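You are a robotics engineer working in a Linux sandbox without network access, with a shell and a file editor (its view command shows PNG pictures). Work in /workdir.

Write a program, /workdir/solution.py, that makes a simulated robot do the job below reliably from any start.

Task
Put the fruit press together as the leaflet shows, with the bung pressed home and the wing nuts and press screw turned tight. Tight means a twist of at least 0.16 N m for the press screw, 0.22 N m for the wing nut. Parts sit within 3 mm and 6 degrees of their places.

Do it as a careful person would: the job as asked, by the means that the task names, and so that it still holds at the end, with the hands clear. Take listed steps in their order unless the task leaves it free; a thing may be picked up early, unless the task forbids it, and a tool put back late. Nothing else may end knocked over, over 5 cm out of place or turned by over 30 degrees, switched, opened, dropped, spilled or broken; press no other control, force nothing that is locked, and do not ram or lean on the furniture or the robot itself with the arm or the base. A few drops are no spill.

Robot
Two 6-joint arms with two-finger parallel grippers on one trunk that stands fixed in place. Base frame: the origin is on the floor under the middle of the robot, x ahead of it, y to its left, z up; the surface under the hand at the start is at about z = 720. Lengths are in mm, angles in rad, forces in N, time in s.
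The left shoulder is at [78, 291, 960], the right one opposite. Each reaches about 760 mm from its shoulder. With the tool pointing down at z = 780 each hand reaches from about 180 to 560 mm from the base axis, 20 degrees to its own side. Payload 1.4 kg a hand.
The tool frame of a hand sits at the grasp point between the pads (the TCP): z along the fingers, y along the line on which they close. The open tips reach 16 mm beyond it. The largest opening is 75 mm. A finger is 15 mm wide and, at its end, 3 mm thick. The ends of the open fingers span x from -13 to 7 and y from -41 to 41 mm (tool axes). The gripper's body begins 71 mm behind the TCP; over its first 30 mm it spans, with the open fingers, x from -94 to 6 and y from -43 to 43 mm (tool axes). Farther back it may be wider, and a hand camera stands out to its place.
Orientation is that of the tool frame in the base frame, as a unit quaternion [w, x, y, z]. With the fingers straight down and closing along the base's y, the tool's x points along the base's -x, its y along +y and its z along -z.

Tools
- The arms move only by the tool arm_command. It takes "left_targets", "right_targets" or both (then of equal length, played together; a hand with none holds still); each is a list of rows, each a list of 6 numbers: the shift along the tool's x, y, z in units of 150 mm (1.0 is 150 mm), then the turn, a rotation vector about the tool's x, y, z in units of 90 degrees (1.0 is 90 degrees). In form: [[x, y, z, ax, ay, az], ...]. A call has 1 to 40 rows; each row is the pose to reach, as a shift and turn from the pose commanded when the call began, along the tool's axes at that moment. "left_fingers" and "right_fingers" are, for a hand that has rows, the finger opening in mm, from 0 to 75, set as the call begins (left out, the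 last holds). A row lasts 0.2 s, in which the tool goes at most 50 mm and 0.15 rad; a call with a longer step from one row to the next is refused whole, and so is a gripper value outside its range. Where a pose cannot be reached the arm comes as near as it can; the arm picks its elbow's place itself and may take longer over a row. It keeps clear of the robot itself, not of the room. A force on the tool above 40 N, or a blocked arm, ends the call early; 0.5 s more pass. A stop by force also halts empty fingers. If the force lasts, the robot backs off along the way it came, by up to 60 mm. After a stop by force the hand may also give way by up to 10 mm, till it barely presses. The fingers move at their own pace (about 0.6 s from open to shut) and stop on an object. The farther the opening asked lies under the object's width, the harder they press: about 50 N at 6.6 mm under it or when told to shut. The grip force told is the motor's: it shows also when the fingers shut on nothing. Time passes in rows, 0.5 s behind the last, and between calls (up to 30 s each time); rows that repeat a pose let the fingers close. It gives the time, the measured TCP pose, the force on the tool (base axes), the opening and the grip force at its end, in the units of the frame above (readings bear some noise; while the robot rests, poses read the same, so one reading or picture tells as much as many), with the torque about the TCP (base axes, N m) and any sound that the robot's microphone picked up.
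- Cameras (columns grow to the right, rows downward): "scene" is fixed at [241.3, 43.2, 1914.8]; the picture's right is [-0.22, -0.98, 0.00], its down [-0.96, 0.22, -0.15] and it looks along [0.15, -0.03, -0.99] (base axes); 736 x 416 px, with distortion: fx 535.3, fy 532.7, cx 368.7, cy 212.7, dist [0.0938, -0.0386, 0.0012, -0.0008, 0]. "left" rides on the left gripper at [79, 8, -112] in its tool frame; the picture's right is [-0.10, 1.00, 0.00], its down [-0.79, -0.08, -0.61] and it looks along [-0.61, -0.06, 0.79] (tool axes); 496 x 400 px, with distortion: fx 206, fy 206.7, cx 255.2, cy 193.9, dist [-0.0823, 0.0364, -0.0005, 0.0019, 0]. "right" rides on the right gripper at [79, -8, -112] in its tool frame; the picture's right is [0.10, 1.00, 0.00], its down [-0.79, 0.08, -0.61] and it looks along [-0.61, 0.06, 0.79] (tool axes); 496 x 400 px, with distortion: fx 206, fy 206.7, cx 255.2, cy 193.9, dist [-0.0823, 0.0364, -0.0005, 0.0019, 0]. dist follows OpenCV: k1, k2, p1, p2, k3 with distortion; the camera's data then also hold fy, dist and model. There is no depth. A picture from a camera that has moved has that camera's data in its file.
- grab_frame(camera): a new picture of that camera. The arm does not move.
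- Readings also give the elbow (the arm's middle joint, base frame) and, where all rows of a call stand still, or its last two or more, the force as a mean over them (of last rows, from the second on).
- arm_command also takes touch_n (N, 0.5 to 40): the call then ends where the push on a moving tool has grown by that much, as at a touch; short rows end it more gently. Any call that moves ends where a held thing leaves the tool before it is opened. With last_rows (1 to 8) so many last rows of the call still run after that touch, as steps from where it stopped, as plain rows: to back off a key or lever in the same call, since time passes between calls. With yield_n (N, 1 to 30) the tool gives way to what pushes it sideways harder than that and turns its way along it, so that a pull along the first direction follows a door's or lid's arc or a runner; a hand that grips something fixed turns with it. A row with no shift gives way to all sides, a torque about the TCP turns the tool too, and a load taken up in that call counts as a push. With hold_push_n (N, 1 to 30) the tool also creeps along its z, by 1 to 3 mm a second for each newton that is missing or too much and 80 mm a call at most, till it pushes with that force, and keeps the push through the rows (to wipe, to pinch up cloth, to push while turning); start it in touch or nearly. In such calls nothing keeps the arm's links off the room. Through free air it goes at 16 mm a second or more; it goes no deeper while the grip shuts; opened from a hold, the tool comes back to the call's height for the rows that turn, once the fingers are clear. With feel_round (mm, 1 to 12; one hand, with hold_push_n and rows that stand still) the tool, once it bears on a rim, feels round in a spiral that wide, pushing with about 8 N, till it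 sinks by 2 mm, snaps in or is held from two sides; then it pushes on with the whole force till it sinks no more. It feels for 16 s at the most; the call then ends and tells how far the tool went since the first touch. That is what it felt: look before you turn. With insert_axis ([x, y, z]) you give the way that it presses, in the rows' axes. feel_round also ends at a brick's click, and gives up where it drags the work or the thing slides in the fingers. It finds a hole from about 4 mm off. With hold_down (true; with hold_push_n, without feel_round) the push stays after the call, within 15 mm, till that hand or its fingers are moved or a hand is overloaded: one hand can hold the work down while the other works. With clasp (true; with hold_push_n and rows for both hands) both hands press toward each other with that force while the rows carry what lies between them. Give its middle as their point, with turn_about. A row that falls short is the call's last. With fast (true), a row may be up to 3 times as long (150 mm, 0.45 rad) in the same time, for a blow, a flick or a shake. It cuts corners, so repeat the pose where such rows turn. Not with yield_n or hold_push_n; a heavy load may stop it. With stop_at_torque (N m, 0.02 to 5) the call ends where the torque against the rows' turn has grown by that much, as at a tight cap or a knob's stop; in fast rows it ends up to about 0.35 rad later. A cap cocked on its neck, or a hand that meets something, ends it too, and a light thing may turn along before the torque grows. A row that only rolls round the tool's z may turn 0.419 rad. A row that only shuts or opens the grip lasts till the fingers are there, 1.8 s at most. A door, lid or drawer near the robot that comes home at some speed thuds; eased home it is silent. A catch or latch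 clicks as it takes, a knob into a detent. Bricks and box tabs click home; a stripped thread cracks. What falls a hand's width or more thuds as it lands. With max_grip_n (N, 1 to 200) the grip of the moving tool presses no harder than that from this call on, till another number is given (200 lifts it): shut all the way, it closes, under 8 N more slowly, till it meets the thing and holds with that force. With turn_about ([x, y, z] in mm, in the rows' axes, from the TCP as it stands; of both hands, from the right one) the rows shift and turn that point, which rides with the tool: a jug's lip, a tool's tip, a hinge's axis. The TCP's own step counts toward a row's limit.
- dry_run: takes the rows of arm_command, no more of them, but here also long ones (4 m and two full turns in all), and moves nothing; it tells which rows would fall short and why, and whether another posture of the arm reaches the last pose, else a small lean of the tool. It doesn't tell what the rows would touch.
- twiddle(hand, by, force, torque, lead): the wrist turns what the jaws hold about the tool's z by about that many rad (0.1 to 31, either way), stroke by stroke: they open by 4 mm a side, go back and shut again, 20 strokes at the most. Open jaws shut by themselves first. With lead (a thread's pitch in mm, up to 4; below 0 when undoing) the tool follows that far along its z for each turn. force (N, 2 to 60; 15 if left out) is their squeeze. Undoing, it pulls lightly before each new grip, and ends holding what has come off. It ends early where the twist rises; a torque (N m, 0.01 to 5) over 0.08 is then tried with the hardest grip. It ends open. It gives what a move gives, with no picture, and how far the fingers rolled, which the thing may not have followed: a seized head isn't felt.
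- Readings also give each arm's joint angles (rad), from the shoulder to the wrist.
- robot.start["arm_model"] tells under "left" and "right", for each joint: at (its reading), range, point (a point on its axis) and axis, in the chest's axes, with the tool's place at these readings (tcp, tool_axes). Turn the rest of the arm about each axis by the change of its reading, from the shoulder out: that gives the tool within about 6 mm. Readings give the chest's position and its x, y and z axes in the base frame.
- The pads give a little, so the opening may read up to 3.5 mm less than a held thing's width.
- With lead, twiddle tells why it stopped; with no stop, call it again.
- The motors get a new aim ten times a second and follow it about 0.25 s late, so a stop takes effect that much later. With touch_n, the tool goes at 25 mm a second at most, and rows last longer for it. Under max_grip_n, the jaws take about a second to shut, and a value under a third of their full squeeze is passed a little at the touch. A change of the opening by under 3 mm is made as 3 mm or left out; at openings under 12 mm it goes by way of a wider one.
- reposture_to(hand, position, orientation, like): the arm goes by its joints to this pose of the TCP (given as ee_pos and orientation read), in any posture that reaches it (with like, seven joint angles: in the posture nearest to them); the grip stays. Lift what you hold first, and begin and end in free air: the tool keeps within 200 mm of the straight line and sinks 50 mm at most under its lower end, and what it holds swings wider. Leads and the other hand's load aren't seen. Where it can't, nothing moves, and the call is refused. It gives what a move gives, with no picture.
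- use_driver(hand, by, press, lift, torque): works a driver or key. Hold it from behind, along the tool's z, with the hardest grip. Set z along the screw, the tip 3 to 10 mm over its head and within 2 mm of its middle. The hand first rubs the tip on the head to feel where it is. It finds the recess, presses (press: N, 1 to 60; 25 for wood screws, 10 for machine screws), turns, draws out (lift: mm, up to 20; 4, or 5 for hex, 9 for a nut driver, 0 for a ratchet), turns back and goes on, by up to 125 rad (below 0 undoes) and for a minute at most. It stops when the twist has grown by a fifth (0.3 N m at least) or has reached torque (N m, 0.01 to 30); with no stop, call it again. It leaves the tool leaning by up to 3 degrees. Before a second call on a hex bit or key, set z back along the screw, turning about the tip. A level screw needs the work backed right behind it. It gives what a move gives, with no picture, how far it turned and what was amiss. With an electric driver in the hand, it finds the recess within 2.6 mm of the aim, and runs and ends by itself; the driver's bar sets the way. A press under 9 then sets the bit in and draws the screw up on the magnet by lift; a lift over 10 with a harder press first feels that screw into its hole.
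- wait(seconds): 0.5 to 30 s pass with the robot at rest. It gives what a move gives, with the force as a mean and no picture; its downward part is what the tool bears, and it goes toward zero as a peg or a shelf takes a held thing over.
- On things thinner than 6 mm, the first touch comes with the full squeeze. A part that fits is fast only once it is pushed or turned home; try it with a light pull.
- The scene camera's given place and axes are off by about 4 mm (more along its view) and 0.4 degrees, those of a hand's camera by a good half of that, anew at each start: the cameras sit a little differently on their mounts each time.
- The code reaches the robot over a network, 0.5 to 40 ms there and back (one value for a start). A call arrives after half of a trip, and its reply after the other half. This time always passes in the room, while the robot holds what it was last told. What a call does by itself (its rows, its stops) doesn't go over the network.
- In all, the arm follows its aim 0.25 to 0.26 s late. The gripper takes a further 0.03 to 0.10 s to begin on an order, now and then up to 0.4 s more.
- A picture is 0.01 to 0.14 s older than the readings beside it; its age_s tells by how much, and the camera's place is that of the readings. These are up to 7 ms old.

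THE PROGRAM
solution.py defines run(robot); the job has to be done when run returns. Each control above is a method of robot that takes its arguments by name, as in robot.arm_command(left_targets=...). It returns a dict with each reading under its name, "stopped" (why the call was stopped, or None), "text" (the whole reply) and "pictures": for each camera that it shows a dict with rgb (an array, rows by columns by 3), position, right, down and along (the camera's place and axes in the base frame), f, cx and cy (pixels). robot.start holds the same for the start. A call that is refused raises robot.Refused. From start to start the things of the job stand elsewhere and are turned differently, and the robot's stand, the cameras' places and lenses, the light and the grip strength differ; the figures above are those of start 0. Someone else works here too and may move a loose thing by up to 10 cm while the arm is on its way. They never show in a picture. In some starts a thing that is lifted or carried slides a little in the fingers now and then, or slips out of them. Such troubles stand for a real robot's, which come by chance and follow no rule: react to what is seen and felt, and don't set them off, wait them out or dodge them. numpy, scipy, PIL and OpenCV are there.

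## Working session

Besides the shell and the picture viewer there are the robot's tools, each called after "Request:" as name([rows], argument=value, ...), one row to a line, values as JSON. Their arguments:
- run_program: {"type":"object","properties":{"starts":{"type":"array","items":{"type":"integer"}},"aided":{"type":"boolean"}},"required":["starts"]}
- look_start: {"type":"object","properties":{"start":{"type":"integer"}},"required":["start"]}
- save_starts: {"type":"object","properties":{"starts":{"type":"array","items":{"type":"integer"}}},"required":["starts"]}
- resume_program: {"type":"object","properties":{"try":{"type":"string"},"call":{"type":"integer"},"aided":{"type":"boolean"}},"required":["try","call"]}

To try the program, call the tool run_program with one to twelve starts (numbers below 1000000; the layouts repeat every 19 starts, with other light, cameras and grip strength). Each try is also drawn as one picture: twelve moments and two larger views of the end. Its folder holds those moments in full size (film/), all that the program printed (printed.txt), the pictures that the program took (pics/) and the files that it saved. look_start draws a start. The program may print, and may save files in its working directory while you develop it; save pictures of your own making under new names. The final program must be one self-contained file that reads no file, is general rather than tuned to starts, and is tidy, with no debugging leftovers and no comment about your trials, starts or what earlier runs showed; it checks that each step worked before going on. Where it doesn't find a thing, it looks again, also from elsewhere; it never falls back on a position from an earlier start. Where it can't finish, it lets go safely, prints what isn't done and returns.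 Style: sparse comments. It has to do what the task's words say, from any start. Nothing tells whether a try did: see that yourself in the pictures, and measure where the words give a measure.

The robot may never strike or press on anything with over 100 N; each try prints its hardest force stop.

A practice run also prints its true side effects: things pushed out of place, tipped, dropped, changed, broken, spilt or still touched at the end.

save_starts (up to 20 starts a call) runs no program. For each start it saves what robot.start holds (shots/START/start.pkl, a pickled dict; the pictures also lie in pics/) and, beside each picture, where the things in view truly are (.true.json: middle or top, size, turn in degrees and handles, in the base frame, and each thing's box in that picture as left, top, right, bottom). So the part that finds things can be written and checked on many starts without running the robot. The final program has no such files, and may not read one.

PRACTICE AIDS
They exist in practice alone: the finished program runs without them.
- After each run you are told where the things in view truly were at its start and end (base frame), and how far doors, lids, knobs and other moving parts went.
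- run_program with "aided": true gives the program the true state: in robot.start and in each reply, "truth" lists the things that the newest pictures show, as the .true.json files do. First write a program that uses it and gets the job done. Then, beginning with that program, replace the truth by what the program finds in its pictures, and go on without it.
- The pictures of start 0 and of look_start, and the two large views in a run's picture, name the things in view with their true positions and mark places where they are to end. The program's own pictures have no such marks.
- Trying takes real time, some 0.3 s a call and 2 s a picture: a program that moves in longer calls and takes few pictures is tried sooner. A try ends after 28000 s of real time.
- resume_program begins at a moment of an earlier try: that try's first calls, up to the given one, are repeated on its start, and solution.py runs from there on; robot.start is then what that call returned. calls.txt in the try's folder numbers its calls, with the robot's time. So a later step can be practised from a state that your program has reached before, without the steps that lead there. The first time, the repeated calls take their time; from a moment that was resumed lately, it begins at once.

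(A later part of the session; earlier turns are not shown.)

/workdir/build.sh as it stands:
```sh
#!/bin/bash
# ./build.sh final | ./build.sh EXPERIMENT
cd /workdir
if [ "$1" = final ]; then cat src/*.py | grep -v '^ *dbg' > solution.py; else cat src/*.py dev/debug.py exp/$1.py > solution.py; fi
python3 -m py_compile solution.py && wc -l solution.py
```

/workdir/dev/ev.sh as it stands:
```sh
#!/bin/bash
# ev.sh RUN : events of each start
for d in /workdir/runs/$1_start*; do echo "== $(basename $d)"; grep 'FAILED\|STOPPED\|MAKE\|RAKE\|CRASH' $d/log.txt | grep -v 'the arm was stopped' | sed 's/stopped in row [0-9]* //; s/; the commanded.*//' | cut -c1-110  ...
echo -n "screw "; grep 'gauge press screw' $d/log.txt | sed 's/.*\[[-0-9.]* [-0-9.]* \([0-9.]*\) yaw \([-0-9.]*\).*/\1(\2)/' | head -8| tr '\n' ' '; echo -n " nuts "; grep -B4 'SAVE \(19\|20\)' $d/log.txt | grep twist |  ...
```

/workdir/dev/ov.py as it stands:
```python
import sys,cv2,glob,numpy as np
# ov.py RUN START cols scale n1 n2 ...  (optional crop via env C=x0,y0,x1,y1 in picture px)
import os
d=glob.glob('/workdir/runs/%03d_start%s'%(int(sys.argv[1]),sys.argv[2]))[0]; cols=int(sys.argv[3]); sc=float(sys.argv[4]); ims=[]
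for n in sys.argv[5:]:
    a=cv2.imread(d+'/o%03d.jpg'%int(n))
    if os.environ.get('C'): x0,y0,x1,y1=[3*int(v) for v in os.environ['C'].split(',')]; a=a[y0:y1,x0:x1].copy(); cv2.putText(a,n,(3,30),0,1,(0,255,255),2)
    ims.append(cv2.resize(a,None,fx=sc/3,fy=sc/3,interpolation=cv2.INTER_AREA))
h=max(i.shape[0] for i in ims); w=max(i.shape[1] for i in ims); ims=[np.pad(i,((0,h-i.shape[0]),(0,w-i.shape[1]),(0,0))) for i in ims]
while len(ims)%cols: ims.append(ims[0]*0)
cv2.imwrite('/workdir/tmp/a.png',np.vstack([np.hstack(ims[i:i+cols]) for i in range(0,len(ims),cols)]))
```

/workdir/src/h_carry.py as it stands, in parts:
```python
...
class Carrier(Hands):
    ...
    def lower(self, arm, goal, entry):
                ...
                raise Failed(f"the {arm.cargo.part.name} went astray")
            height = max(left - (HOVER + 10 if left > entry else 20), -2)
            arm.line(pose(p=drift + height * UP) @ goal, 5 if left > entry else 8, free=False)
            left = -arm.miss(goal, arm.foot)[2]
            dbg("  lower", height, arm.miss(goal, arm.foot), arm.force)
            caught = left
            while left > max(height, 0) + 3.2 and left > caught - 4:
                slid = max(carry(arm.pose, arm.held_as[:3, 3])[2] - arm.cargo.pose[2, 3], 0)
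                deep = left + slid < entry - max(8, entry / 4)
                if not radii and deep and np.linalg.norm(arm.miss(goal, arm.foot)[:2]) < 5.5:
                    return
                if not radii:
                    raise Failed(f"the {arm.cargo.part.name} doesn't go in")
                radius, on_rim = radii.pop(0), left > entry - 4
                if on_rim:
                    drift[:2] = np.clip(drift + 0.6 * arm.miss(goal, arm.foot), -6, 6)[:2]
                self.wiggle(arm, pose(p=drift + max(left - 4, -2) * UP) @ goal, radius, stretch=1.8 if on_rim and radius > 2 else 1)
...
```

```bash
cd /workdir; sed -i 's|entry - max(8, entry / 4)|entry - max(8, entry / 6)|' src/h_carry.py; ./build.sh e1; python3 -c "import ast;ast.parse(open('solution.py').read())"
```

```text
2832 solution.py
```

Request:
run_program(starts=[56,57,58,59,60,61])

```text
start 56: the program ran to its end; ended at 1841 s after 1090 calls; force stops 0; side effects: none; picture: runs/068_start56/film.png
truly, at the start (base frame, mm): strainer disc middle [319.0, 338.0, 730.0], turned -144.0 degrees; basket cage middle [515.0, 285.0, 756.0], turned -147.0 degrees; stave middle [496.0, -232.0, 773.0], turned 0.0 degrees; stave middle [496.0, -274.0, 773.0], turned 0.0 degrees; stave middle [496.0, -316.0, 773.0], turned 0.0 degrees; stave middle [496.0, -358.0, 773.0], turned 0.0 degrees; stave middle [540.0, -232.0, 773.0], turned 0.0 degrees; stave middle [540.0, -274.0, 773.0], turned 0.0 degrees; stave middle [540.0, -316.0, 773.0], turned 0.0 degrees; stave middle [540.0, -358.0, 773.0], turned 0.0 degrees; stave middle [584.0, -232.0, 773.0], turned 0.0 degrees; stave middle [584.0, -274.0, 773.0], turned 0.0 degrees; stave middle [584.0, -316.0, 773.0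], turned 0.0 degrees; stave middle [584.0, -358.0, 773.0], turned 0.0 degrees; press ram middle [341.0, 142.0, 764.0], turned -6.0 degrees; cross beam middle [367.0, -157.0, 733.0], turned 87.0 degrees
truly, at the end (base frame, mm): strainer disc middle [495.0, -39.0, 756.0], turned -144.0 degrees; basket cage middle [495.0, -40.0, 782.0], turned 90.0 degrees; stave middle [510.0, 14.0, 795.0], turned -105.0 degrees; stave middle [549.0, -54.0, 795.0], turned -15.0 degrees; stave middle [480.0, -94.0, 795.0], turned 75.0 degrees; stave middle [441.0, -54.0, 795.0], turned -165.0 degrees; stave middle [480.0, 14.0, 795.0], turned -75.0 degrees; stave middle [509.0, -94.0, 795.0], turned -75.0 degrees; stave middle [456.0, -1.0, 795.0], turned -45.0 degrees; stave middle [535.0, -80.0, 795.0], turned -45.0 degrees; stave middle [455.0, -79.0, 795.0], turned 45.0 degrees; stave middle [441.0, -25.0, 795.0], turned -15.0 degrees; stave middle [549.0, -25.0, 795.0], turned 15.0 degrees; press ram middle [495.0, -38.0, 810.0], turned -5.0 degrees; cross beam middle [496.0, -39.0, 887.0], turned 90.0 degrees; wing nut middle [495.0, -140.0, 900.0], turned 9.0 degrees
The press is put together.

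start 57: the program ran to its end; ended at 1911 s after 1134 calls; force stops 0; side effects: none; picture: runs/068_start57/film.png
truly, at the start (base frame, mm): strainer disc middle [441.0, 482.0, 730.0], turned 161.0 degrees; basket cage middle [520.0, 337.0, 756.0], turned -175.0 degrees; stave middle [496.0, -82.0, 773.0], turned 0.0 degrees; stave middle [496.0, -124.0, 773.0], turned 0.0 degrees; stave middle [496.0, -166.0, 773.0], turned 0.0 degrees; stave middle [496.0, -208.0, 773.0], turned 0.0 degrees; stave middle [540.0, -82.0, 773.0], turned 0.0 degrees; stave middle [540.0, -124.0, 773.0], turned 0.0 degrees; stave middle [540.0, -166.0, 773.0], turned 0.0 degrees; stave middle [540.0, -208.0, 773.0], turned 0.0 degrees; stave middle [584.0, -82.0, 773.0], turned 0.0 degrees; stave middle [584.0, -124.0, 773.0], turned 0.0 degrees; stave middle [584.0, -166.0, 773.0], turned 0.0 degrees; stave middle [584.0, -208.0, 773.0], turned 0.0 degrees; press ram middle [365.0, 327.0, 764.0], turned 0.0 degrees; cross beam middle [363.0, 99.0, 733.0], turned -90.0 degrees
truly, at the end (base frame, mm): strainer disc middle [495.0, 111.0, 756.0], turned 161.0 degrees; basket cage middle [495.0, 109.0, 782.0], turned -90.0 degrees; stave middle [535.0, 150.0, 795.0], turned 45.0 degrees; stave middle [481.0, 56.0, 795.0], turned -105.0 degrees; stave middle [549.0, 95.0, 795.0], turned -15.0 degrees; stave middle [441.0, 124.0, 795.0], turned -15.0 degrees; stave middle [549.0, 124.0, 795.0], turned 15.0 degrees; stave middle [510.0, 164.0, 795.0], turned 75.0 degrees; stave middle [481.0, 164.0, 795.0], turned -75.0 degrees; stave middle [509.0, 56.0, 795.0], turned -75.0 degrees; stave middle [455.0, 70.0, 795.0], turned 45.0 degrees; stave middle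 [441.0, 95.0, 795.0], turned 15.0 degrees; stave middle [534.0, 70.0, 795.0], turned -45.0 degrees; stave middle [455.0, 149.0, 795.0], turned -45.0 degrees; press ram middle [495.0, 109.0, 810.0], turned 2.0 degrees; cross beam middle [494.0, 111.0, 887.0], turned 90.0 degrees
The press is put together.

start 58: the program ran to its end; ended at 2289 s after 1362 calls; force stops 5, the hardest at 45 N; side effects: none; picture: runs/068_start58/film.png
truly, at the start (base frame, mm): strainer disc middle [347.0, 308.0, 730.0], turned 49.0 degrees; basket cage middle [499.0, 201.0, 756.0], turned -90.0 degrees; stave middle [496.0, -232.0, 773.0], turned 0.0 degrees; stave middle [496.0, -274.0, 773.0], turned 0.0 degrees; stave middle [496.0, -316.0, 773.0], turned 0.0 degrees; stave middle [496.0, -358.0, 773.0], turned 0.0 degrees; stave middle [540.0, -232.0, 773.0], turned 0.0 degrees; stave middle [540.0, -274.0, 773.0], turned 0.0 degrees; stave middle [540.0, -316.0, 773.0], turned 0.0 degrees; stave middle [540.0, -358.0, 773.0], turned 0.0 degrees; stave middle [584.0, -232.0, 773.0], turned 0.0 degrees; stave middle [584.0, -274.0, 773.0], turned 0.0 degrees; stave middle [584.0, -316.0, 773.0], turned 0.0 degrees; stave middle [584.0, -358.0, 773.0], turned 0.0 degrees; press ram middle [335.0, 114.0, 764.0], turned -90.0 degrees; cross beam middle [409.0, -171.0, 733.0], turned -65.0 degrees
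truly, at the end (base frame, mm): strainer disc middle [495.0, -39.0, 756.0], turned 46.0 degrees; basket cage middle [495.0, -40.0, 782.0], turned -90.0 degrees; stave middle [509.0, 14.0, 795.0], turned -105.0 degrees; stave middle [441.0, -25.0, 795.0], turned -15.0 degrees; stave middle [480.0, 14.0, 795.0], turned 105.0 degrees; stave middle [481.0, -94.0, 795.0], turned 75.0 degrees; stave middle [549.0, -55.0, 795.0], turned -15.0 degrees; stave middle [534.0, -80.0, 795.0], turned -45.0 degrees; stave middle [456.0, -1.0, 795.0], turned -45.0 degrees; stave middle [509.0, -95.0, 795.0], turned -75.0 degrees; stave middle [535.0, -1.0, 795.0], turned 45.0 degrees; stave middle [455.0, -79.0, 795.0], turned 45.0 degrees; stave middle [441.0, -55.0, 795.0], turned 15.0 degrees; stave middle [549.0, -26.0, 795.0], turned 15.0 degrees; press ram middle [496.0, -41.0, 810.0], turned -95.0 degrees; cross beam middle [495.0, -40.0, 887.0], turned 90.0 degrees
The press is put together.

start 59: the program ran to its end; ended at 1910 s after 1122 calls; force stops 0; side effects: none; picture: runs/068_start59/film.png
truly, at the start (base frame, mm): strainer disc middle [354.0, 331.0, 730.0], turned -166.0 degrees; basket cage middle [514.0, 386.0, 756.0], turned -174.0 degrees; stave middle [496.0, -132.0, 773.0], turned 0.0 degrees; stave middle [496.0, -174.0, 773.0], turned 0.0 degrees; stave middle [496.0, -216.0, 773.0], turned 0.0 degrees; stave middle [496.0, -258.0, 773.0], turned 0.0 degrees; stave middle [540.0, -132.0, 773.0], turned 0.0 degrees; stave middle [540.0, -174.0, 773.0], turned 0.0 degrees; stave middle [540.0, -216.0, 773.0], turned 0.0 degrees; stave middle [540.0, -258.0, 773.0], turned 0.0 degrees; stave middle [584.0, -132.0,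 773.0], turned 0.0 degrees; stave middle [584.0, -174.0, 773.0], turned 0.0 degrees; stave middle [584.0, -216.0, 773.0], turned 0.0 degrees; stave middle [584.0, -258.0, 773.0], turned 0.0 degrees; press ram middle [403.0, 135.0, 764.0], turned 87.0 degrees; cross beam middle [283.0, 48.0, 733.0], turned -88.0 degrees
truly, at the end (base frame, mm): strainer disc middle [495.0, 60.0, 756.0], turned -163.0 degrees; basket cage middle [495.0, 60.0, 782.0], turned -90.0 degrees; stave middle [481.0, 6.0, 795.0], turned -105.0 degrees; stave middle [549.0, 45.0, 795.0], turned -15.0 degrees; stave middle [441.0, 74.0, 795.0], turned -15.0 degrees; stave middle [509.0, 5.0, 795.0], turned -75.0 degrees; stave middle [481.0, 114.0, 795.0], turned -76.0 degrees; stave middle [510.0, 114.0, 795.0], turned 75.0 degrees; stave middle [535.0, 20.0, 795.0], turned -45.0 degrees; stave middle [456.0, 100.0, 795.0], turned -45.0 degrees; stave middle [535.0, 100.0, 795.0], turned 45.0 degrees; stave middle [455.0, 20.0, 795.0], turned 45.0 degrees; stave middle [549.0, 74.0, 795.0], turned 15.0 degrees; stave middle [441.0, 46.0, 795.0], turned 15.0 degrees; press ram middle [495.0, 61.0, 810.0], turned 87.0 degrees; cross beam middle [495.0, 59.0, 887.0], turned -90.0 degrees
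The press is put together.

start 60: the program ran to its end; ended at 1781 s after 1060 calls; force stops 0; side effects: none; picture: runs/068_start60/film.png
truly, at the start (base frame, mm): strainer disc middle [330.0, 464.0, 730.0], turned 4.0 degrees; basket cage middle [523.0, 385.0, 756.0], turned -17.0 degrees; stave middle [496.0, -82.0, 773.0], turned 0.0 degrees; stave middle [496.0, -124.0, 773.0], turned 0.0 degrees; stave middle [496.0, -166.0, 773.0], turned 0.0 degrees; stave middle [496.0, -208.0, 773.0], turned 0.0 degrees; stave middle [540.0, -82.0, 773.0], turned 0.0 degrees; stave middle [540.0, -124.0, 773.0], turned 0.0 degrees; stave middle [540.0, -166.0, 773.0], turned 0.0 degrees; stave middle [540.0, -208.0, 773.0], turned 0.0 degrees; stave middle [584.0, -82.0, 773.0], turned 0.0 degrees; stave middle [584.0, -124.0, 773.0], turned 0.0 degrees; stave middle [584.0, -166.0, 773.0], turned 0.0 degrees; stave middle [584.0, -208.0, 773.0], turned 0.0 degrees; press ram middle [356.0, 288.0, 764.0], turned -97.0 degrees; cross beam middle [311.0, 62.0, 733.0], turned 83.0 degrees
truly, at the end (base frame, mm): basket cage middle [495.0, 110.0, 782.0], turned -90.0 degrees; stave middle [534.0, 150.0, 795.0], turned 45.0 degrees; stave middle [480.0, 56.0, 795.0], turned -105.0 degrees; stave middle [440.0, 125.0, 795.0], turned -15.0 degrees; stave middle [549.0, 125.0, 795.0], turned 15.0 degrees; stave middle [509.0, 164.0, 795.0], turned 75.0 degrees; stave middle [480.0, 164.0, 795.0], turned -75.0 degrees; stave middle [509.0, 56.0, 795.0], turned -75.0 degrees; stave middle [455.0, 70.0, 795.0], turned 45.0 degrees; stave middle [441.0, 95.0, 795.0], turned 15.0 degrees; stave middle [535.0, 70.0, 795.0], turned -45.0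 degrees; stave middle [455.0, 149.0, 795.0], turned -46.0 degrees; press ram middle [495.0, 109.0, 810.0], turned -99.0 degrees; cross beam middle [495.0, 109.0, 887.0], turned 90.0 degrees; wing nut middle [495.0, 10.0, 900.0], turned 177.0 degrees; wing nut middle [495.0, 210.0, 900.0], turned 5.0 degrees
The press is put together.

start 61: the program ran to its end; ended at 2066 s after 1299 calls; force stops 0; side effects: none; picture: runs/068_start61/film.png
truly, at the start (base frame, mm): strainer disc middle [349.0, 371.0, 730.0], turned -91.0 degrees; basket cage middle [533.0, 215.0, 756.0], turned 143.0 degrees; stave middle [496.0, -182.0, 773.0], turned 0.0 degrees; stave middle [496.0, -224.0, 773.0], turned 0.0 degrees; stave middle [496.0, -266.0, 773.0], turned 0.0 degrees; stave middle [496.0, -308.0, 773.0], turned 0.0 degrees; stave middle [540.0, -182.0, 773.0], turned 0.0 degrees; stave middle [540.0, -224.0, 773.0], turned 0.0 degrees; stave middle [540.0, -266.0, 773.0], turned 0.0 degrees; stave middle [540.0, -308.0, 773.0], turned 0.0 degrees; stave middle [584.0, -182.0, 773.0], turned 0.0 degrees; stave middle [584.0, -224.0, 773.0], turned 0.0 degrees; stave middle [584.0, -266.0, 773.0], turned 0.0 degrees; stave middle [584.0, -308.0, 773.0], turned 0.0 degrees; press ram middle [346.0, 218.0, 764.0], turned -96.0 degrees; cross beam middle [343.0, 1.0, 733.0], turned -74.0 degrees
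truly, at the end (base frame, mm): strainer disc middle [495.0, 11.0, 756.0], turned -91.0 degrees; basket cage middle [495.0, 9.0, 782.0], turned 90.0 degrees; stave middle [509.0, 64.0, 795.0], turned -105.0 degrees; stave middle [481.0, -44.0, 795.0], turned -105.0 degrees; stave middle [455.0, 49.0, 795.0], turned -44.0 degrees; stave middle [534.0, -30.0, 795.0], turned -45.0 degrees; stave middle [549.0, -5.0, 795.0], turned -15.0 degrees; stave middle [441.0, 24.0, 795.0], turned -15.0 degrees; stave middle [481.0, 63.0, 795.0], turned -75.0 degrees; stave middle [510.0, -45.0, 795.0], turned -75.0 degrees; stave middle [534.0, 49.0, 795.0], turned 45.0 degrees; stave middle [455.0, -30.0, 795.0], turned 45.0 degrees; stave middle [549.0, 24.0, 795.0], turned 15.0 degrees; stave middle [441.0, -5.0, 795.0], turned 15.0 degrees; press ram middle [496.0, 8.0, 810.0], turned -90.0 degrees; cross beam middle [495.0, 9.0, 887.0], turned -90.0 degrees
The press is put together.
```

```bash
cd /workdir; dev/ev.sh 068 | cut -c1-200; grep -h 'lens\|fits' runs/068_start*/log.txt | awk 'NR%6<=2' | cut -c1-100
```

```text
== 068_start56
screw 864.5(179.1) 858.4(-114.1) 856.4(6.3)  nuts 0.08 0.37 0.51 0.46 0.29 0.41 0.44 0.60 
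== 068_start57
46/15 106 FAILED the bung is not where it was 
594/123 981 FAILED the wing nut was missed 
screw 863.5(44.3) 859.2(96.2) 854.7(-123.2) 854.7(-126.3)  nuts 0.41 0.52 0.29 0.39 0.49 0.57 
== 068_start58
379/86 668 STOPPED (right hand): the force on the tool passed its limit at 42 N (the readings are from after t
599/140 1027 STOPPED (right hand): the force on the tool passed its limit at 42 N (the readings are from after
661/161 1143 STOPPED (right hand): the force on the tool passed its limit at 43 N (the readings are from after
706/177 1220 STOPPED (right hand): the force on the tool passed its limit at 45 N (the readings are from after
751/194 1298 STOPPED (right hand): the force on the tool passed its limit at 41 N (the readings are from after
1286/279 2173 FAILED the press screw is not where it was 
screw 864.1(161.9) 856.0(-50.4) 854.6(-9.5)  nuts 0.19 0.37 0.51 0.57 0.13 0.28 0.37 0.38 
== 068_start59
51/16 118 FAILED the bung is not where it was 
screw 866.4(94.2) 854.8(-155.3)  nuts 0.38 0.53 0.36 0.44 0.58 
== 068_start60
screw 864.3(28.5) 858.4(158.9) 855.2(-138.2) 855.4(28.8)  nuts 0.39 0.53 0.14 0.35 0.46 0.60 
== 068_start61
105/24 203 FAILED the strainer disc is not where it was 
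1223/214 1949 STOPPED (right hand): the held thing left the tool
screw 863.8(30.5) 856.7(38.6) 855.1(31.9)  nuts 0.28 0.38 0.47 0.31 0.45 0.56 
13/6 16 lens left [ 0.75  2.38 -0.85] 0.89 300
24/11 34 lens right [-1.48 -0.66 -1.87] 0.93 300
25/11 38   fits right [0.83 0.77 0.69 0.76 0.78] 0
13/6 17 lens left [0.58 3.37 6.36] 0.91 300
24/11 35 lens right [ 0.79  1.52 -1.64] 0.88 300
25/11 40   fits right [0.68 0.73 0.73 0.8  0.71] 0
13/6 16 lens left [-0.88  0.9   0.34] 0.93 300
24/11 34 lens right [-2.3  -0.24  5.82] 0.94 300
25/11 38   fits right [0.71 0.8  0.77 0.74 0.77] 0
13/6 18 lens left [ 0.16 -0.59 -2.39] 0.90 300
24/11 36 lens right [ 0.01 -0.68 -0.88] 0.93 300
25/11 41   fits right [0.73 0.64 0.67 0.61 0.62] 0
13/6 18 lens left [-0.04 -0.38 -3.09] 0.93 300
24/11 35 lens right [-0.23  0.4   1.73] 0.96 300
25/11 40   fits right [0.66 0.74 0.7  0.8  0.8 ] 0
13/6 18 lens left [-1.91 -0.23 -0.26] 0.98 300
24/11 35 lens right [ 3.58 -3.49 -5.84] 0.94 300
25/11 40   fits right [0.74 0.65 0.71 0.71 0.74] 0
```

```bash
cd /workdir; F=runs/068_start58/log.txt; grep STOPPED $F | head -1 | cut -c1-500; for r in "370 392" "590 612" "655 668"; do set -- $r; awk -F/ -v a=$1 -v b=$2 '$1>=a && $1<=b' $F | grep -v 'weigh\|alike\| try \|guess\|camera' | cut -c1-170; echo; done; cat src/f_plan.py
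```

```text
379/86 668 STOPPED stopped in row 8 (right hand): the force on the tool passed its limit at 42 N (the readings are from after the stop); the commanded pose is now the measured one []
370/84 652   lower 23.79 [  0.15  -0.24 -22.99] [-0.3  0.1  1.3]
371/84 654   lower 2.99 [ 1.13  0.28 -1.31] [0.4 0.5 0.4]
375/85 658 PLACED stave[480.5 13.4 746.0 yaw 105.0 slant 0.7] [ 0.   -0.39 -0.42 -0.24  0.63  0.03] 0.73 42
375/85 658 PLACED stave[480.5 13.4 754.4 yaw 105.1 slant 0.2] [-0.05 -0.35  7.97 -0.21 -0.1   0.05] 0.53 40
375/85 658   hits 195.79 185.71
376/85 659 SAVE 11 staves
376/85 659 SLOT -74.98
376/85 659 plan stave 6.67 carries 2 right tilts (hd 0 tilt 70) (hd 0 tilt 70) width 20 to [495.7 -360.1 724.7 yaw 0.1 slant 0.0]
378/86 666   spot stave[539.7 -359.9 724.7 yaw 0.1 slant 0.0] 0.00 0 0.00
379/86 668 STOPPED stopped in row 8 (right hand): the force on the tool passed its limit at 42 N (the readings are from after the stop); the commanded pose is now the mea
383/86 672 FAILED the arm was stopped 
384/87 672 FIND? block[767.3 -208.6 720.0 yaw 28.0 slant 0.0] 0.72
386/88 675 FIND block[?]
387/89 675 FIND block[?]
388/90 675 FIND block[?]
390/91 679 FIND block[?]
392/92 683 FIND block[?]

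590/139 1007   at grasp [-0.03  0.02 -0.09]
591/139 1008   on table [-1.2  -0.58  3.66] 2.76
593/139 1011   gap 38.90 40 [-0.79 -0.79  3.17]
596/140 1019   in hand [-0.49  0.37 -0.5   0.04  0.15 -0.18] 0.60 0.61 68
597/140 1022   settled [ -5.77  11.45 -48.75]
599/140 1027 STOPPED stopped in row 4 (right hand): the force on the tool passed its limit at 42 N (the readings are from after the stop); the commanded pose is now the m
603/140 1030 FAILED the arm was stopped 
605/141 1033 FIND block[?]
606/142 1033 FIND block[?]
607/143 1033 FIND block[?]
609/144 1037 FIND block[?]
611/145 1040 FIND block[?]

656/161 1136   spot wing nut[333.1 -347.3 729.0 yaw 21.2 slant 90.0] 0.80 77 0.83
661/161 1143 STOPPED stopped in row 11 (right hand): the force on the tool passed its limit at 43 N (the readings are from after the stop); the commanded pose is now the 
665/161 1147 FAILED the arm was stopped 
667/162 1148 FIND block[?]
668/163 1148 FIND block[?]



# ---------------------------------------------------------------- planning

# Where on the pads a part is taken (tool x and z), and what that costs.
BITES = ((-2, 3, 0.0), (0, 8, 0.15), (3, 11.5, 0.5), (0, 11.5, 0.5))
NO_WAY = 1e3
ABOVE_ALL = TABLE + 135
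NEAR_EDGE = 300.0
SPARE, PINCH_SPARE = 14.0, 9.0


def fingertips(gap):
    """The corners of the fingers' ends and of the gripper's body, in the tool frame."""
    half = np.asarray(gap, float)[..., None, None] / 2
    corners = np.array([[8, 2, 16], [-5, 2, 16], [-94, 26, -48.0]]) + half * [0, 1, 0]
    return np.concatenate([corners, corners * [1, -1, 1]], -2)


def grasps_of(part, holds, room, arm):
    """All ways to take a part by these holds: tool poses in its frame, widths and costs."""
    poses, widths, costs = [], [], []
    spins = pose(pointing(0, np.arange(-180, 180, 5.0)))
    for (frame, width, cost), flip, (x, z, extra) in itertools.product(holds, (0, 180), BITES):
        ways = frame @ pose(rz(flip)) @ spins @ shift(-x, 0, -z)
        hand = arm.hand_balls(width + 10)
        balls = np.concatenate([carry(ways, hand[:, :3]), np.tile(hand[:, 3:], (len(ways), 1, 1))], -1)
        ways = ways[room.clearance(balls, [Thing(part, np.eye(4))], 4, floor=False) > 2.9]
        poses += list(ways)
        widths += [width] * len(ways)
        costs += [cost + extra] * len(ways)
    return np.array(poses), np.array(widths), np.array(costs)


def pinches_of(thing):
    """Ways to pinch a slim thing anyhow as it lies, also with the hand leaned sideways."""
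    yaw, lean, tilt = grid(np.arange(0, 360, 7.5), (-30, -20, -10, 0, 10, 20, 30), np.arange(-30, 60, 5)).T
    points = (carry(thing.pose, np.r_[thing.part.corners, thing.part.points]) - thing.middle) @ rz(yaw)
    points *= np.abs(points[..., :1]) < 22
    low, high = points.min(1), points.max(1)
    widths, centres = (high - low)[:, 1], thing.middle + (rz(yaw) @ (low + high)[..., None])[..., 0] / 2
    tools = pose(rz(yaw) @ rx(lean) @ pointing(0, tilt), centres) @ shift(-1.5, 0, -11.5)
    lift = thing.corners[:, 2].min() + 2 - carry(tools, fingertips(widths + PINCH_SPARE))[..., 2].min(1)
    tools[:, 2, 3] += np.maximum(lift, 0)
    costs, usable = (widths - widths.min()) / 25 + (lean / 40) ** 2 + np.maximum(lift, 0) / 6, (lift < 7) & (widths < 62)
    return inv(thing.pose) @ tools[usable], widths[usable], costs[usable]


class Stop:
    """A pose in which a part is put down or taken up. It is reached from above, the last way (entry) in touch."""

    def __init__(self, local, on=None, entry=0.0, lands=None, cost=0.0, spare=8.0, peek=None, back=0.0):
        self.local, self.on, self.entry, self.cost, self.spare = local, on, entry, cost, spare
        self.lands, self.peek, self.back = lands, peek, back

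    @property
    def where(self):
        return self.local if self.on is None else self.on.pose @ self.local

    def holds(self, thing):
        """Whether the thing is here already."""
        if not thing.found or self.on is None or thing.holder is not self.on:
            return False
        error = (thing.pose - (self.where if self.lands is None else self.lands))[:3, 3]
        return np.linalg.norm(error[:2]) < 2 and error[2] < 3 and slant(thing.pose) < 5

    @property
    def rise(self):
        return max(self.entry + 24, ABOVE_ALL - self.where[2, 3])


class Planner:
    def __init__(self, room):
        self.room, self.grasps, self.shunned = room, {}, []
        trunk = Part("trunk", None, 0, 0)
        trunk.slab(*2 * (TRUNK[:2] + 9), 0, TRUNK[2] - TABLE, 0, 0)
        self.fixtures = [Thing(trunk.finish(), on_table(0, 0))]

    def obstacles(self, *apart):
        return [thing for thing in self.room.known() if thing not in apart] + self.fixtures

    def clearance(self, arm, q, gap):
        """How far the arm and its load keep from all things, and from the height to which any loose thing reaches."""
        balls = arm.balls(q, gap)[..., :-13, :]
        links = arm.link_balls(q)[..., 5:, :]
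        if arm.cargo:
            part = arm.cargo.part
            points = carry(arm.tool(q) @ arm.cargo.local, np.r_[part.corners, part.spots])
            balls = np.concatenate([balls, np.concatenate([points, 0 * points[..., :1]], -1)], -2)
        balls = np.concatenate([balls, links], -2)
        above = (balls[..., 2] - balls[..., 3]).min(-1) - ABOVE_ALL + 45
        return np.minimum(self.room.clearance(balls, self.obstacles(arm.cargo), 30.0), above)

    def route(self, arm, goal, gap):
        """Corners of a way in joint space that keeps off everything."""
        start, lift = arm.q, np.array([0, -1, 0, 1, 0, 0.0])
        low, high = arm.chain.limits.T + [[0.08], [-0.08]]
        rooms = self.clearance(arm, np.array([start, goal]), gap)
        ends = arm.chain.fk(np.array([start, goal]))

        def clear(corners, most):
            for a, b in zip([start, *corners], corners):
                path = np.linspace(a, b, int(np.abs(b - a).max() / 0.05) + 3)
                apart = np.linalg.norm(arm.chain.fk(path)[:, None, :2, 3] - ends[:, :2, 3], axis=-1)
                need = np.minimum((rooms - 2 + 0.15 * apart).min(1), most)
                if (self.clearance(arm, path, gap) < need).any():
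                    return False
            return True

        def length(corners):
            return np.linalg.norm(np.diff([start, *corners], axis=0) * [3, 3, 2, 1, 1, 0.7], axis=1).sum()

        def climbs(q):
            straight = arm.chain.ik(pose(p=np.outer([40, 80, 120], UP)) @ arm.chain.fk(q))
            steps = [[]] + [list(straight[:k + 1]) for k in np.flatnonzero(arm.margin(straight) > 0.03)]
            return steps + [way + [np.clip([q, *way][-1] + by * lift, low, high)] for way in steps[:3] for by in (0.12, 0.3)]

        rng, ups, downs = np.random.default_rng(0), climbs(start), [way[::-1] + [goal] for way in climbs(goal)]
        ways = sorted((up + down for up in ups for down in downs), key=length)
        middles = np.clip((start + goal) / 2 + 0.35 * lift + rng.normal(0, [0.25, 0.25, 0.3, 0.4, 0.3, 0.5], (120, 6)), low, high)
        ways += sorted((ups[rng.integers(len(ups))] + [q] + downs[rng.integers(len(downs))]
                        for q in middles[middles[:, 2] > 0.5]), key=length)
        for most, corners in itertools.product((22, 10), ways):
            if clear(corners, most):
                return corners
        raise Failed("no free way for the arm")

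    def way_out(self, thing):
        """The least shift along the table after which the thing can be lifted past what overhangs it."""
        points, others = carry(thing.pose, thing.part.points), self.obstacles(thing)
        if thing.holder is None:
            for distance in (0, 8, 16, 24, 32, 40):
                shifts = at_height(ngon(distance, 12), 0)
                lifts = (points + shifts[:, None])[:, None] + np.outer(np.arange(3, 45, 8), UP)[:, None]
                rooms = [self.room.room_at(lift.reshape(-1, 3), others) for lift in lifts[:12 if distance else 1]]
                if max(rooms) > (3 if distance else 0):
                    return shifts[np.argmax(rooms)]
        return np.zeros(3)

    def slides(self, thing, farthest):
        """For each direction, the shifts along the table that are open to the thing, with the room that they gain."""
        points, others = carry(thing.pose, thing.part.points), self.obstacles(thing)
        first = self.room.room_at(points, others)
        for direction in at_height(ngon(1, 24), 0):
            steps = []
            for way in np.outer(np.arange(8, farthest + 1, 8), direction):
                room = self.room.room_at(points + way, others)
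                if room < min(first - 1, 3) or thing.middle[0] + way[0] < NEAR_EDGE:
                    break
                steps.append((min(room, 25) - first - 0.1 * np.linalg.norm(way), way))
            if steps:
                yield steps

    def roomier(self, thing):
        """Places close by with more room, to which the thing can be slid."""
        steps = sorted(itertools.chain(*self.slides(thing, 40)), key=lambda step: -step[0])
        return [Stop(pose(p=way) @ thing.pose) for _, way in steps[:3]]

    def rakes(self, thing, stave):
        """How an upright stave can shift the thing to more room, best first: its first pose and its way."""
        options, others = [], self.obstacles(thing, stave)
        for steps, aside in itertools.product(self.slides(thing, 96), (0, -4, 4, -7, 7)):
            ahead = unit(steps[0][1])
            start = thing.middle + ahead * (((thing.corners - thing.middle) @ ahead).min() - 13)
            start = pose(rz(heading(ahead)), np.r_[start[:2], thing.corners[:, 2].min() + 3]) @ shift(y=aside)
            for gain, way in [(0, -8 * ahead), (0, 0 * ahead), *steps]:
                if self.room.room_at(carry(start, stave.part.points) + way + 8 * ahead, others) < 2.5:
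                    break
                options.append((gain - 0.2 * abs(aside), start, way + 8 * ahead))
        return [option[1:] for option in sorted(options, key=lambda option: -option[0]) if option[0] > 4]

    def way_cost(self, stop, way, arm, tools):
        """What it costs to go on along the table from these tool poses."""
        cost = np.zeros(len(tools))
        for moved in (pose(p=way) @ tools, pose(p=way / 2) @ tools):
            cost += self.reach_cost(arm, moved, stop.rise)
            free = cost < NO_WAY
            if free.any():
                cost[free] += self.crowd_cost(arm, moved[free], np.full(free.sum(), 20), stop, [])
        return cost

    def free_places(self, thing, lie, step=45, keep_off=()):
        """For each turn of the thing, lying so, its poses on the open table that suit the one arm, the other and both."""
        y0, y1 = self.room.area[2:]
        spots = at_height(grid(np.arange(NEAR_EDGE + 20, 520, 20), np.arange(y0 + 120, y1 - 120, 20)), TABLE + 20)
        reaches = np.array([np.abs(np.linalg.norm((spots - arm.chain.shoulder)[:, :2], axis=1) - 340) for arm in self.room.arms])
        lie = pose(p=-np.r_[carry(lie, thing.part.middle)[:2], carry(lie, thing.part.corners)[:, 2].min()]) @ lie
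        bulk = thing.part.middle + grid(*(span(half, 30) for half in thing.part.halves))
        footprint, places = np.unique((carry(lie, bulk) * [1, 1, 0]).round(), axis=0), []
        for yaw in range(0, 360, step):
            points = spots[:, None] + footprint @ rz(yaw).T
            rooms = self.room.clearance(np.dstack([points, 0 * points[..., 0]]), self.obstacles(thing), 95, floor=False)
            usable = (rooms > 25) & (points[..., 0].min(1) > NEAR_EDGE)
            for point in keep_off:
                rooms -= 3 * np.maximum(170 - np.linalg.norm((points - point)[..., :2], axis=2).min(1), 0)
            best = {np.argmax(np.where(usable, rooms - 0.3 * reach, -np.inf)) for reach in (*reaches, reaches.max(0))}
            places += [on_table(*spots[k, :2], yaw) @ lie for k in best if usable[k]]
        return places

    def set_downs(self, thing, keep_off=()):
        return [Stop(place) for place in self.free_places(thing, thing.resting, 45, keep_off)]

    def lay_downs(self, thing):
        return [Stop(place, spare=12) for place in self.free_places(thing, thing.part.rests[-1][0], 30)]

    def reach_cost(self, arm, tools, rise):
        cost = 0.0
        for height in (0, rise):
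            margin = arm.margin(arm.solve(shift(z=height) @ tools, exact=False))
            cost = np.maximum(cost, np.where(margin < 0.07, NO_WAY, 4 * np.maximum(0.35 - margin, 0) ** 2 / 0.35))
        return cost

    def crowd_cost(self, arm, tools, gaps, stop, apart, least=1.0):
        """What the nearness of other things costs on the way back and up from these tool poses, and for the view."""
        cost, heights = np.zeros(len(tools)), np.r_[0, np.arange(12, stop.rise + 20, 25).clip(None, stop.rise)]
        for back, height in itertools.product(np.unique([0, stop.back]), heights):
            open_ = np.flatnonzero(cost < NO_WAY)
            if len(open_):
                lifted = pose(p=height * UP - back * unit(tools[open_, :3, 2] * [1, 1, 0])) @ tools[open_]
                balls = arm.balls(arm.solve(lifted, exact=False), gaps[open_], lifted)
                room = self.room.clearance(np.delete(balls, np.s_[-13:-8], 1), self.obstacles(*apart), 20, floor=False)
                floor = (balls[..., 2] - balls[..., 3]).min(1) - TABLE
                price = 1.5 * (1 - room / 20) ** 3 + np.maximum(1 - floor / 4, 0)
                cost[open_] = np.maximum(cost[open_], np.where((room < least) | (floor < 1.5 * (least - 1)), NO_WAY, price))
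        ahead = carry(shift(z=25) @ tools @ arm.lens, [[0, 0, 30]])
        view = self.room.clearance(np.dstack([ahead, 0 * ahead[..., 0]]), self.obstacles(*apart), 45, floor=False)
        return cost + 1.5 * (1 - view / 45)

    def plan(self, thing, goals, middles=(), taste=None, rough=False):
        """The first carry of the cheapest chain of carries: its cost, arm, grasp, width and where it ends."""
        part, arms, pinched = thing.part, self.room.arms, rough and thing.part.slim
        if (part, rough) not in self.grasps:
            self.grasps[part, rough] = grasps_of(part, part.holds + part.pinches * rough, self.room, arms[0])
        poses, widths, costs = pinches_of(thing) if pinched else self.grasps[part, rough]
        holder = thing.holder if thing.holder in arms else None
        if holder:
            poses, widths, costs = np.r_[poses, [inv(thing.local)]], np.r_[widths, holder.gap + 2], np.r_[costs, 0]
        n = len(poses)
        stops = [Stop(thing.pose, spare=PINCH_SPARE if pinched else SPARE), *middles, *goals]
        ends = np.arange(len(stops)) > len(middles)
        puts = [stop.where for stop in stops]
        takes = [where if stop.lands is None else stop.lands for stop, where in zip(stops, puts)]
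        edge = np.array([[8, 0, 16, 1], [-5, 0, 16, 1], [-94, 0, -48, 1], [100, 0, -125, 1.0]]).T

        def first_guess(where, stop):
            tools = where @ poses
            above = (tools[:, 2] @ edge).min(1) > TABLE - 0.5
            cost = np.full((len(arms), n), NO_WAY)
            for row, arm in zip(cost, arms):
                row[above] = self.reach_cost(arm, tools[above], stop.rise)
                for tool in [tool for user, tool in self.shunned if user is arm]:
                    near = np.linalg.norm(tools[:, :3, 3] - tool[:3, 3], axis=1) < 20
                    row += 0.7 * near * ((tools[:, :3, :3] * tool[:3, :3]).sum((1, 2)) > 2.9)
            return cost.ravel()

        table = np.full((2, len(stops), len(arms) * n), NO_WAY)
        for i, stop in enumerate(stops):
            if i:
                table[1, i] = first_guess(puts[i], stop) + stop.cost
            if i and not ends[i]:
                table[0, i] = table[1, i] - stop.cost if stop.lands is None else first_guess(takes[i], stop)
            elif i and taste:
                table[1, i] += np.concatenate([taste(arm, puts[i] @ poses) for arm in arms])
        if not holder:
            table[0, 0] = first_guess(takes[0], stops[0])
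        checked = table >= NO_WAY
        if holder:
            table[0, 1:, n - 1::n] = NO_WAY
            table[0, 0, arms.index(holder) * n + n - 1] = 0
        holding = np.tile(costs, len(arms)) + 2.0
        for _ in range(400):
            reached, chains = np.where(np.arange(len(stops)), NO_WAY, 0.0), []
            for _ in range(3 if middles else 1):
                lifted = reached[:, None] + table[0]
                held = lifted.min(0) + holding
                total = held + table[1]
                reached = total.min(1)
                chains.append((np.where(ends, reached, 2 * NO_WAY), total, lifted))
            last = int(np.argmin([chain[0].min() for chain in chains]))
            cost, i = chains[last][0].min(), chains[last][0].argmin()
            if cost >= NO_WAY:
                return None
            sure = True
            for _, total, lifted in chains[last::-1]:
                g, end = total[i].argmin(), i
                i = lifted[:, g].argmin()
                merit = lifted[i] + holding + table[1, end]
                for side, row in ((0, i), (1, end)):
                    if not checked[side, row, g]:
                        sure = False
                        batch = np.argsort(np.where(checked[side, row], 2 * NO_WAY, merit))[:120]
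                        batch = batch[~checked[side, row, batch] & (merit[batch] < NO_WAY)]
                        checked[side, row, batch] = True
                        for k, arm in enumerate(arms):
                            own = batch[batch // n == k]
                            tools = (takes, puts)[side][row] @ poses[own % n]
                            gaps = widths[own % n] + (stops[row].spare if side else stops[0].spare)
                            table[side, row, own] += self.crowd_cost(arm, tools, gaps, stops[row], [thing])
            if sure:
                dbg("plan", thing.part.name, float(cost), "carries", last + 1, arms[g // n], "tilts", tilt_of(takes[0] @ poses[g % n]), tilt_of(puts[end] @ poses[g % n]), "width", widths[g % n], "to", puts[end])
                return cost, arms[g // n], poses[g % n], widths[g % n], stops[end]
        return None
```

```bash
cd /workdir; F=runs/068_start58/log.txt; grep SURVEY $F | cut -c1-700; awk -F/ '$1>=383 && $1<=900' $F | grep 'FIND\|FAILED\|STOPPED\|plan \|absent\|SAVE\|MAKE\|RAKE' | grep -v 'FIND block\[?' | cut -c1-150 | head -70; cd dev; python3 ov.py 068 58 3 1.0 86 87 88 139 140 161
```

```text
25/11 38 SURVEY base[494.6 -40.8 720.4 yaw 0.0 slant 0.0] rack[539.8 -296.2 720.2 yaw -0.0 slant 0.0] basket cage[499.3 200.8 719.7 yaw 90.3 slant 0.0] cross beam[408.2 -172.2 720.5 yaw 114.6 slant 0.0] press ram[334.5 113.1 719.8 yaw 5.4 slant 0.0] strainer disc[346.2 307.6 719.5 yaw 3.2 slant 0.0] block[?] bung[608.4 -141.3 729.3 yaw 104.8 slant 90.0] leaflet[644.0 168.8 720.0 yaw -2.0 slant 0.0] wing nut[293.7 -226.7 729.3 yaw 152.4 slant 90.0] wing nut[334.0 -347.6 729.1 yaw 21.7 slant 90.0] press screw[?]
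383/86 672 FAILED the arm was stopped 
384/87 672 FIND? block[767.3 -208.6 720.0 yaw 28.0 slant 0.0] 0.72
395/93 691 FIND? block[383.4 -320.1 720.0 yaw 8.2 slant 0.0] 0.48
418/103 741 plan stave 6.81 carries 2 right tilts (hd 0 tilt 50) (hd 0 tilt 50) width 20 to [495.4 -234.1 724.7 yaw 0.1 slant 0.0]
443/108 777 plan stave 4.30 carries 1 right tilts (hd 90 tilt 40) (hd 15 tilt 40) width 10 to [509.1 -94.9 754.4 yaw -75.0 slant 0.0]
465/113 810 SAVE 12 staves
465/113 810 plan stave 5.52 carries 1 right tilts (hd 0 tilt 50) (hd -45 tilt 50) width 20 to [534.2 -80.4 764.4 yaw -45.0 slant 0.0]
491/118 850 SAVE 13 staves
491/118 850 plan stave 5.32 carries 2 right tilts (hd -0 tilt 20) (hd -0 tilt 20) width 20 to [496.5 -232.3 724.6 yaw -0.4 slant 0.0]
511/123 878 plan stave 3.37 carries 1 right tilts (hd 90 tilt 30) (hd 45 tilt 30) width 10 to [455.0 -1.2 754.4 yaw -45.0 slant 0.0]
535/128 914 SAVE 14 staves
535/128 914 plan press ram 2.00 carries 1 left tilts (hd -40 tilt 35) (hd -45 tilt 35) width 29.60 to [494.6 -40.8 766.4 yaw 0.0 slant 0.0]
564/134 965 plan press ram 2.00 carries 1 right tilts (hd 0 tilt 25) (hd 0 tilt 25) width 29.60 to [494.6 -40.8 766.4 yaw 0.0 slant 0.0]
583/137 995 SAVE 15 press ram
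583/137 995 plan wing nut 2.86 carries 1 right tilts (hd 62 tilt -15) (hd -90 tilt 55) width 40 to [400.0 -430.7 722.9 yaw 0.0 slant 20.0]
599/140 1027 STOPPED stopped in row 4 (right hand): the force on the tool passed its limit at 42 N (the readings are from after the stop); the command
603/140 1030 FAILED the arm was stopped 
636/155 1092 plan wing nut 2.59 carries 1 right tilts (hd -8 tilt 6) (hd 90 tilt 45) width 40.90 to [340.0 109.3 724.2 yaw 180.0 slant 30.0]
647/157 1113 FIND wing nut[?]
648/158 1113 FIND? wing nut[342.3 109.3 720.0 yaw -0.7 slant 0.0] 0.63
651/159 1124 FIND wing nut[343.5 109.7 720.0 yaw -0.1 slant 0.0]
651/159 1124 SAVE 16 cross beam
651/159 1124 plan wing nut 2.90 carries 1 right tilts (hd -68 tilt -15) (hd -90 tilt 55) width 40 to [360.0 -430.7 722.9 yaw 0.0 slant 20.0]
661/161 1143 STOPPED stopped in row 11 (right hand): the force on the tool passed its limit at 43 N (the readings are from after the stop); the comman
665/161 1147 FAILED the arm was stopped 
696/175 1202 plan wing nut 3.62 carries 1 right tilts (hd -69 tilt -15) (hd -90 tilt 55) width 40 to [360.0 -430.7 722.9 yaw 0.0 slant 20.0]
706/177 1220 STOPPED stopped in row 11 (right hand): the force on the tool passed its limit at 45 N (the readings are from after the stop); the comman
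710/177 1223 FAILED the arm was stopped 
744/192 1286 plan wing nut 4.33 carries 1 right tilts (hd -69 tilt -15) (hd -90 tilt 55) width 40 to [360.0 -430.7 722.9 yaw 0.0 slant 20.0]
751/194 1298 STOPPED stopped in row 3 (right hand): the force on the tool passed its limit at 41 N (the readings are from after the stop); the command
755/194 1301 FAILED the arm was stopped 
787/208 1362 FIND? block[390.3 -370.8 720.0 yaw 0.3 slant 0.0] 0.77
789/209 1366 FIND block[390.1 -370.2 720.1 yaw -0.1 slant 0.0]
789/209 1366 plan wing nut 5.72 carries 1 right tilts (hd 22 tilt 40) (hd 135 tilt 40) width 11 to [400.0 309.3 724.9 yaw 135.0 slant 36.0]
809/213 1401 FIND? wing nut[402.6 313.8 720.1 yaw 140.5 slant 0.0] 0.67
812/214 1411 FIND wing nut[403.1 311.8 720.1 yaw 140.7 slant 0.0]
812/214 1411 SAVE 17 cross beam
812/214 1411 plan cross beam 2.65 carries 1 right tilts (hd -65 tilt 35) (hd 90 tilt 35) width 32 to [494.6 -40.8 874.4 yaw -90.0 slant 0.0]
833/219 1448 SAVE 18 cross beam
833/219 1448 plan wing nut 2.19 carries 1 left tilts (hd -90 tilt 30) (hd -75 tilt 30) width 40 to [494.6 59.2 897.4 yaw 15.0 slant 0.0][ WARN:0@0.030] global loadsave.cpp:275 findDecoder imread_('/workdir/runs/068_start58/o087.jpg'): can't open/read file: check file path/integrity
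Traceback (most recent call last):
  File "/workdir/dev/ov.py", line 8, in <module>
    ims.append(cv2.resize(a,None,fx=sc/3,fy=sc/3,interpolation=cv2.INTER_AREA))
               ~~~~~~~~~~^^^^^^^^^^^^^^^^^^^^^^^^^^^^^^^^^^^^^^^^^^^^^^^^^^^^^
cv2.error: OpenCV(4.12.0) /io/opencv/modules/imgproc/src/resize.cpp:4208: error: (-215:Assertion failed) !ssize.empty() in function 'resize'
```

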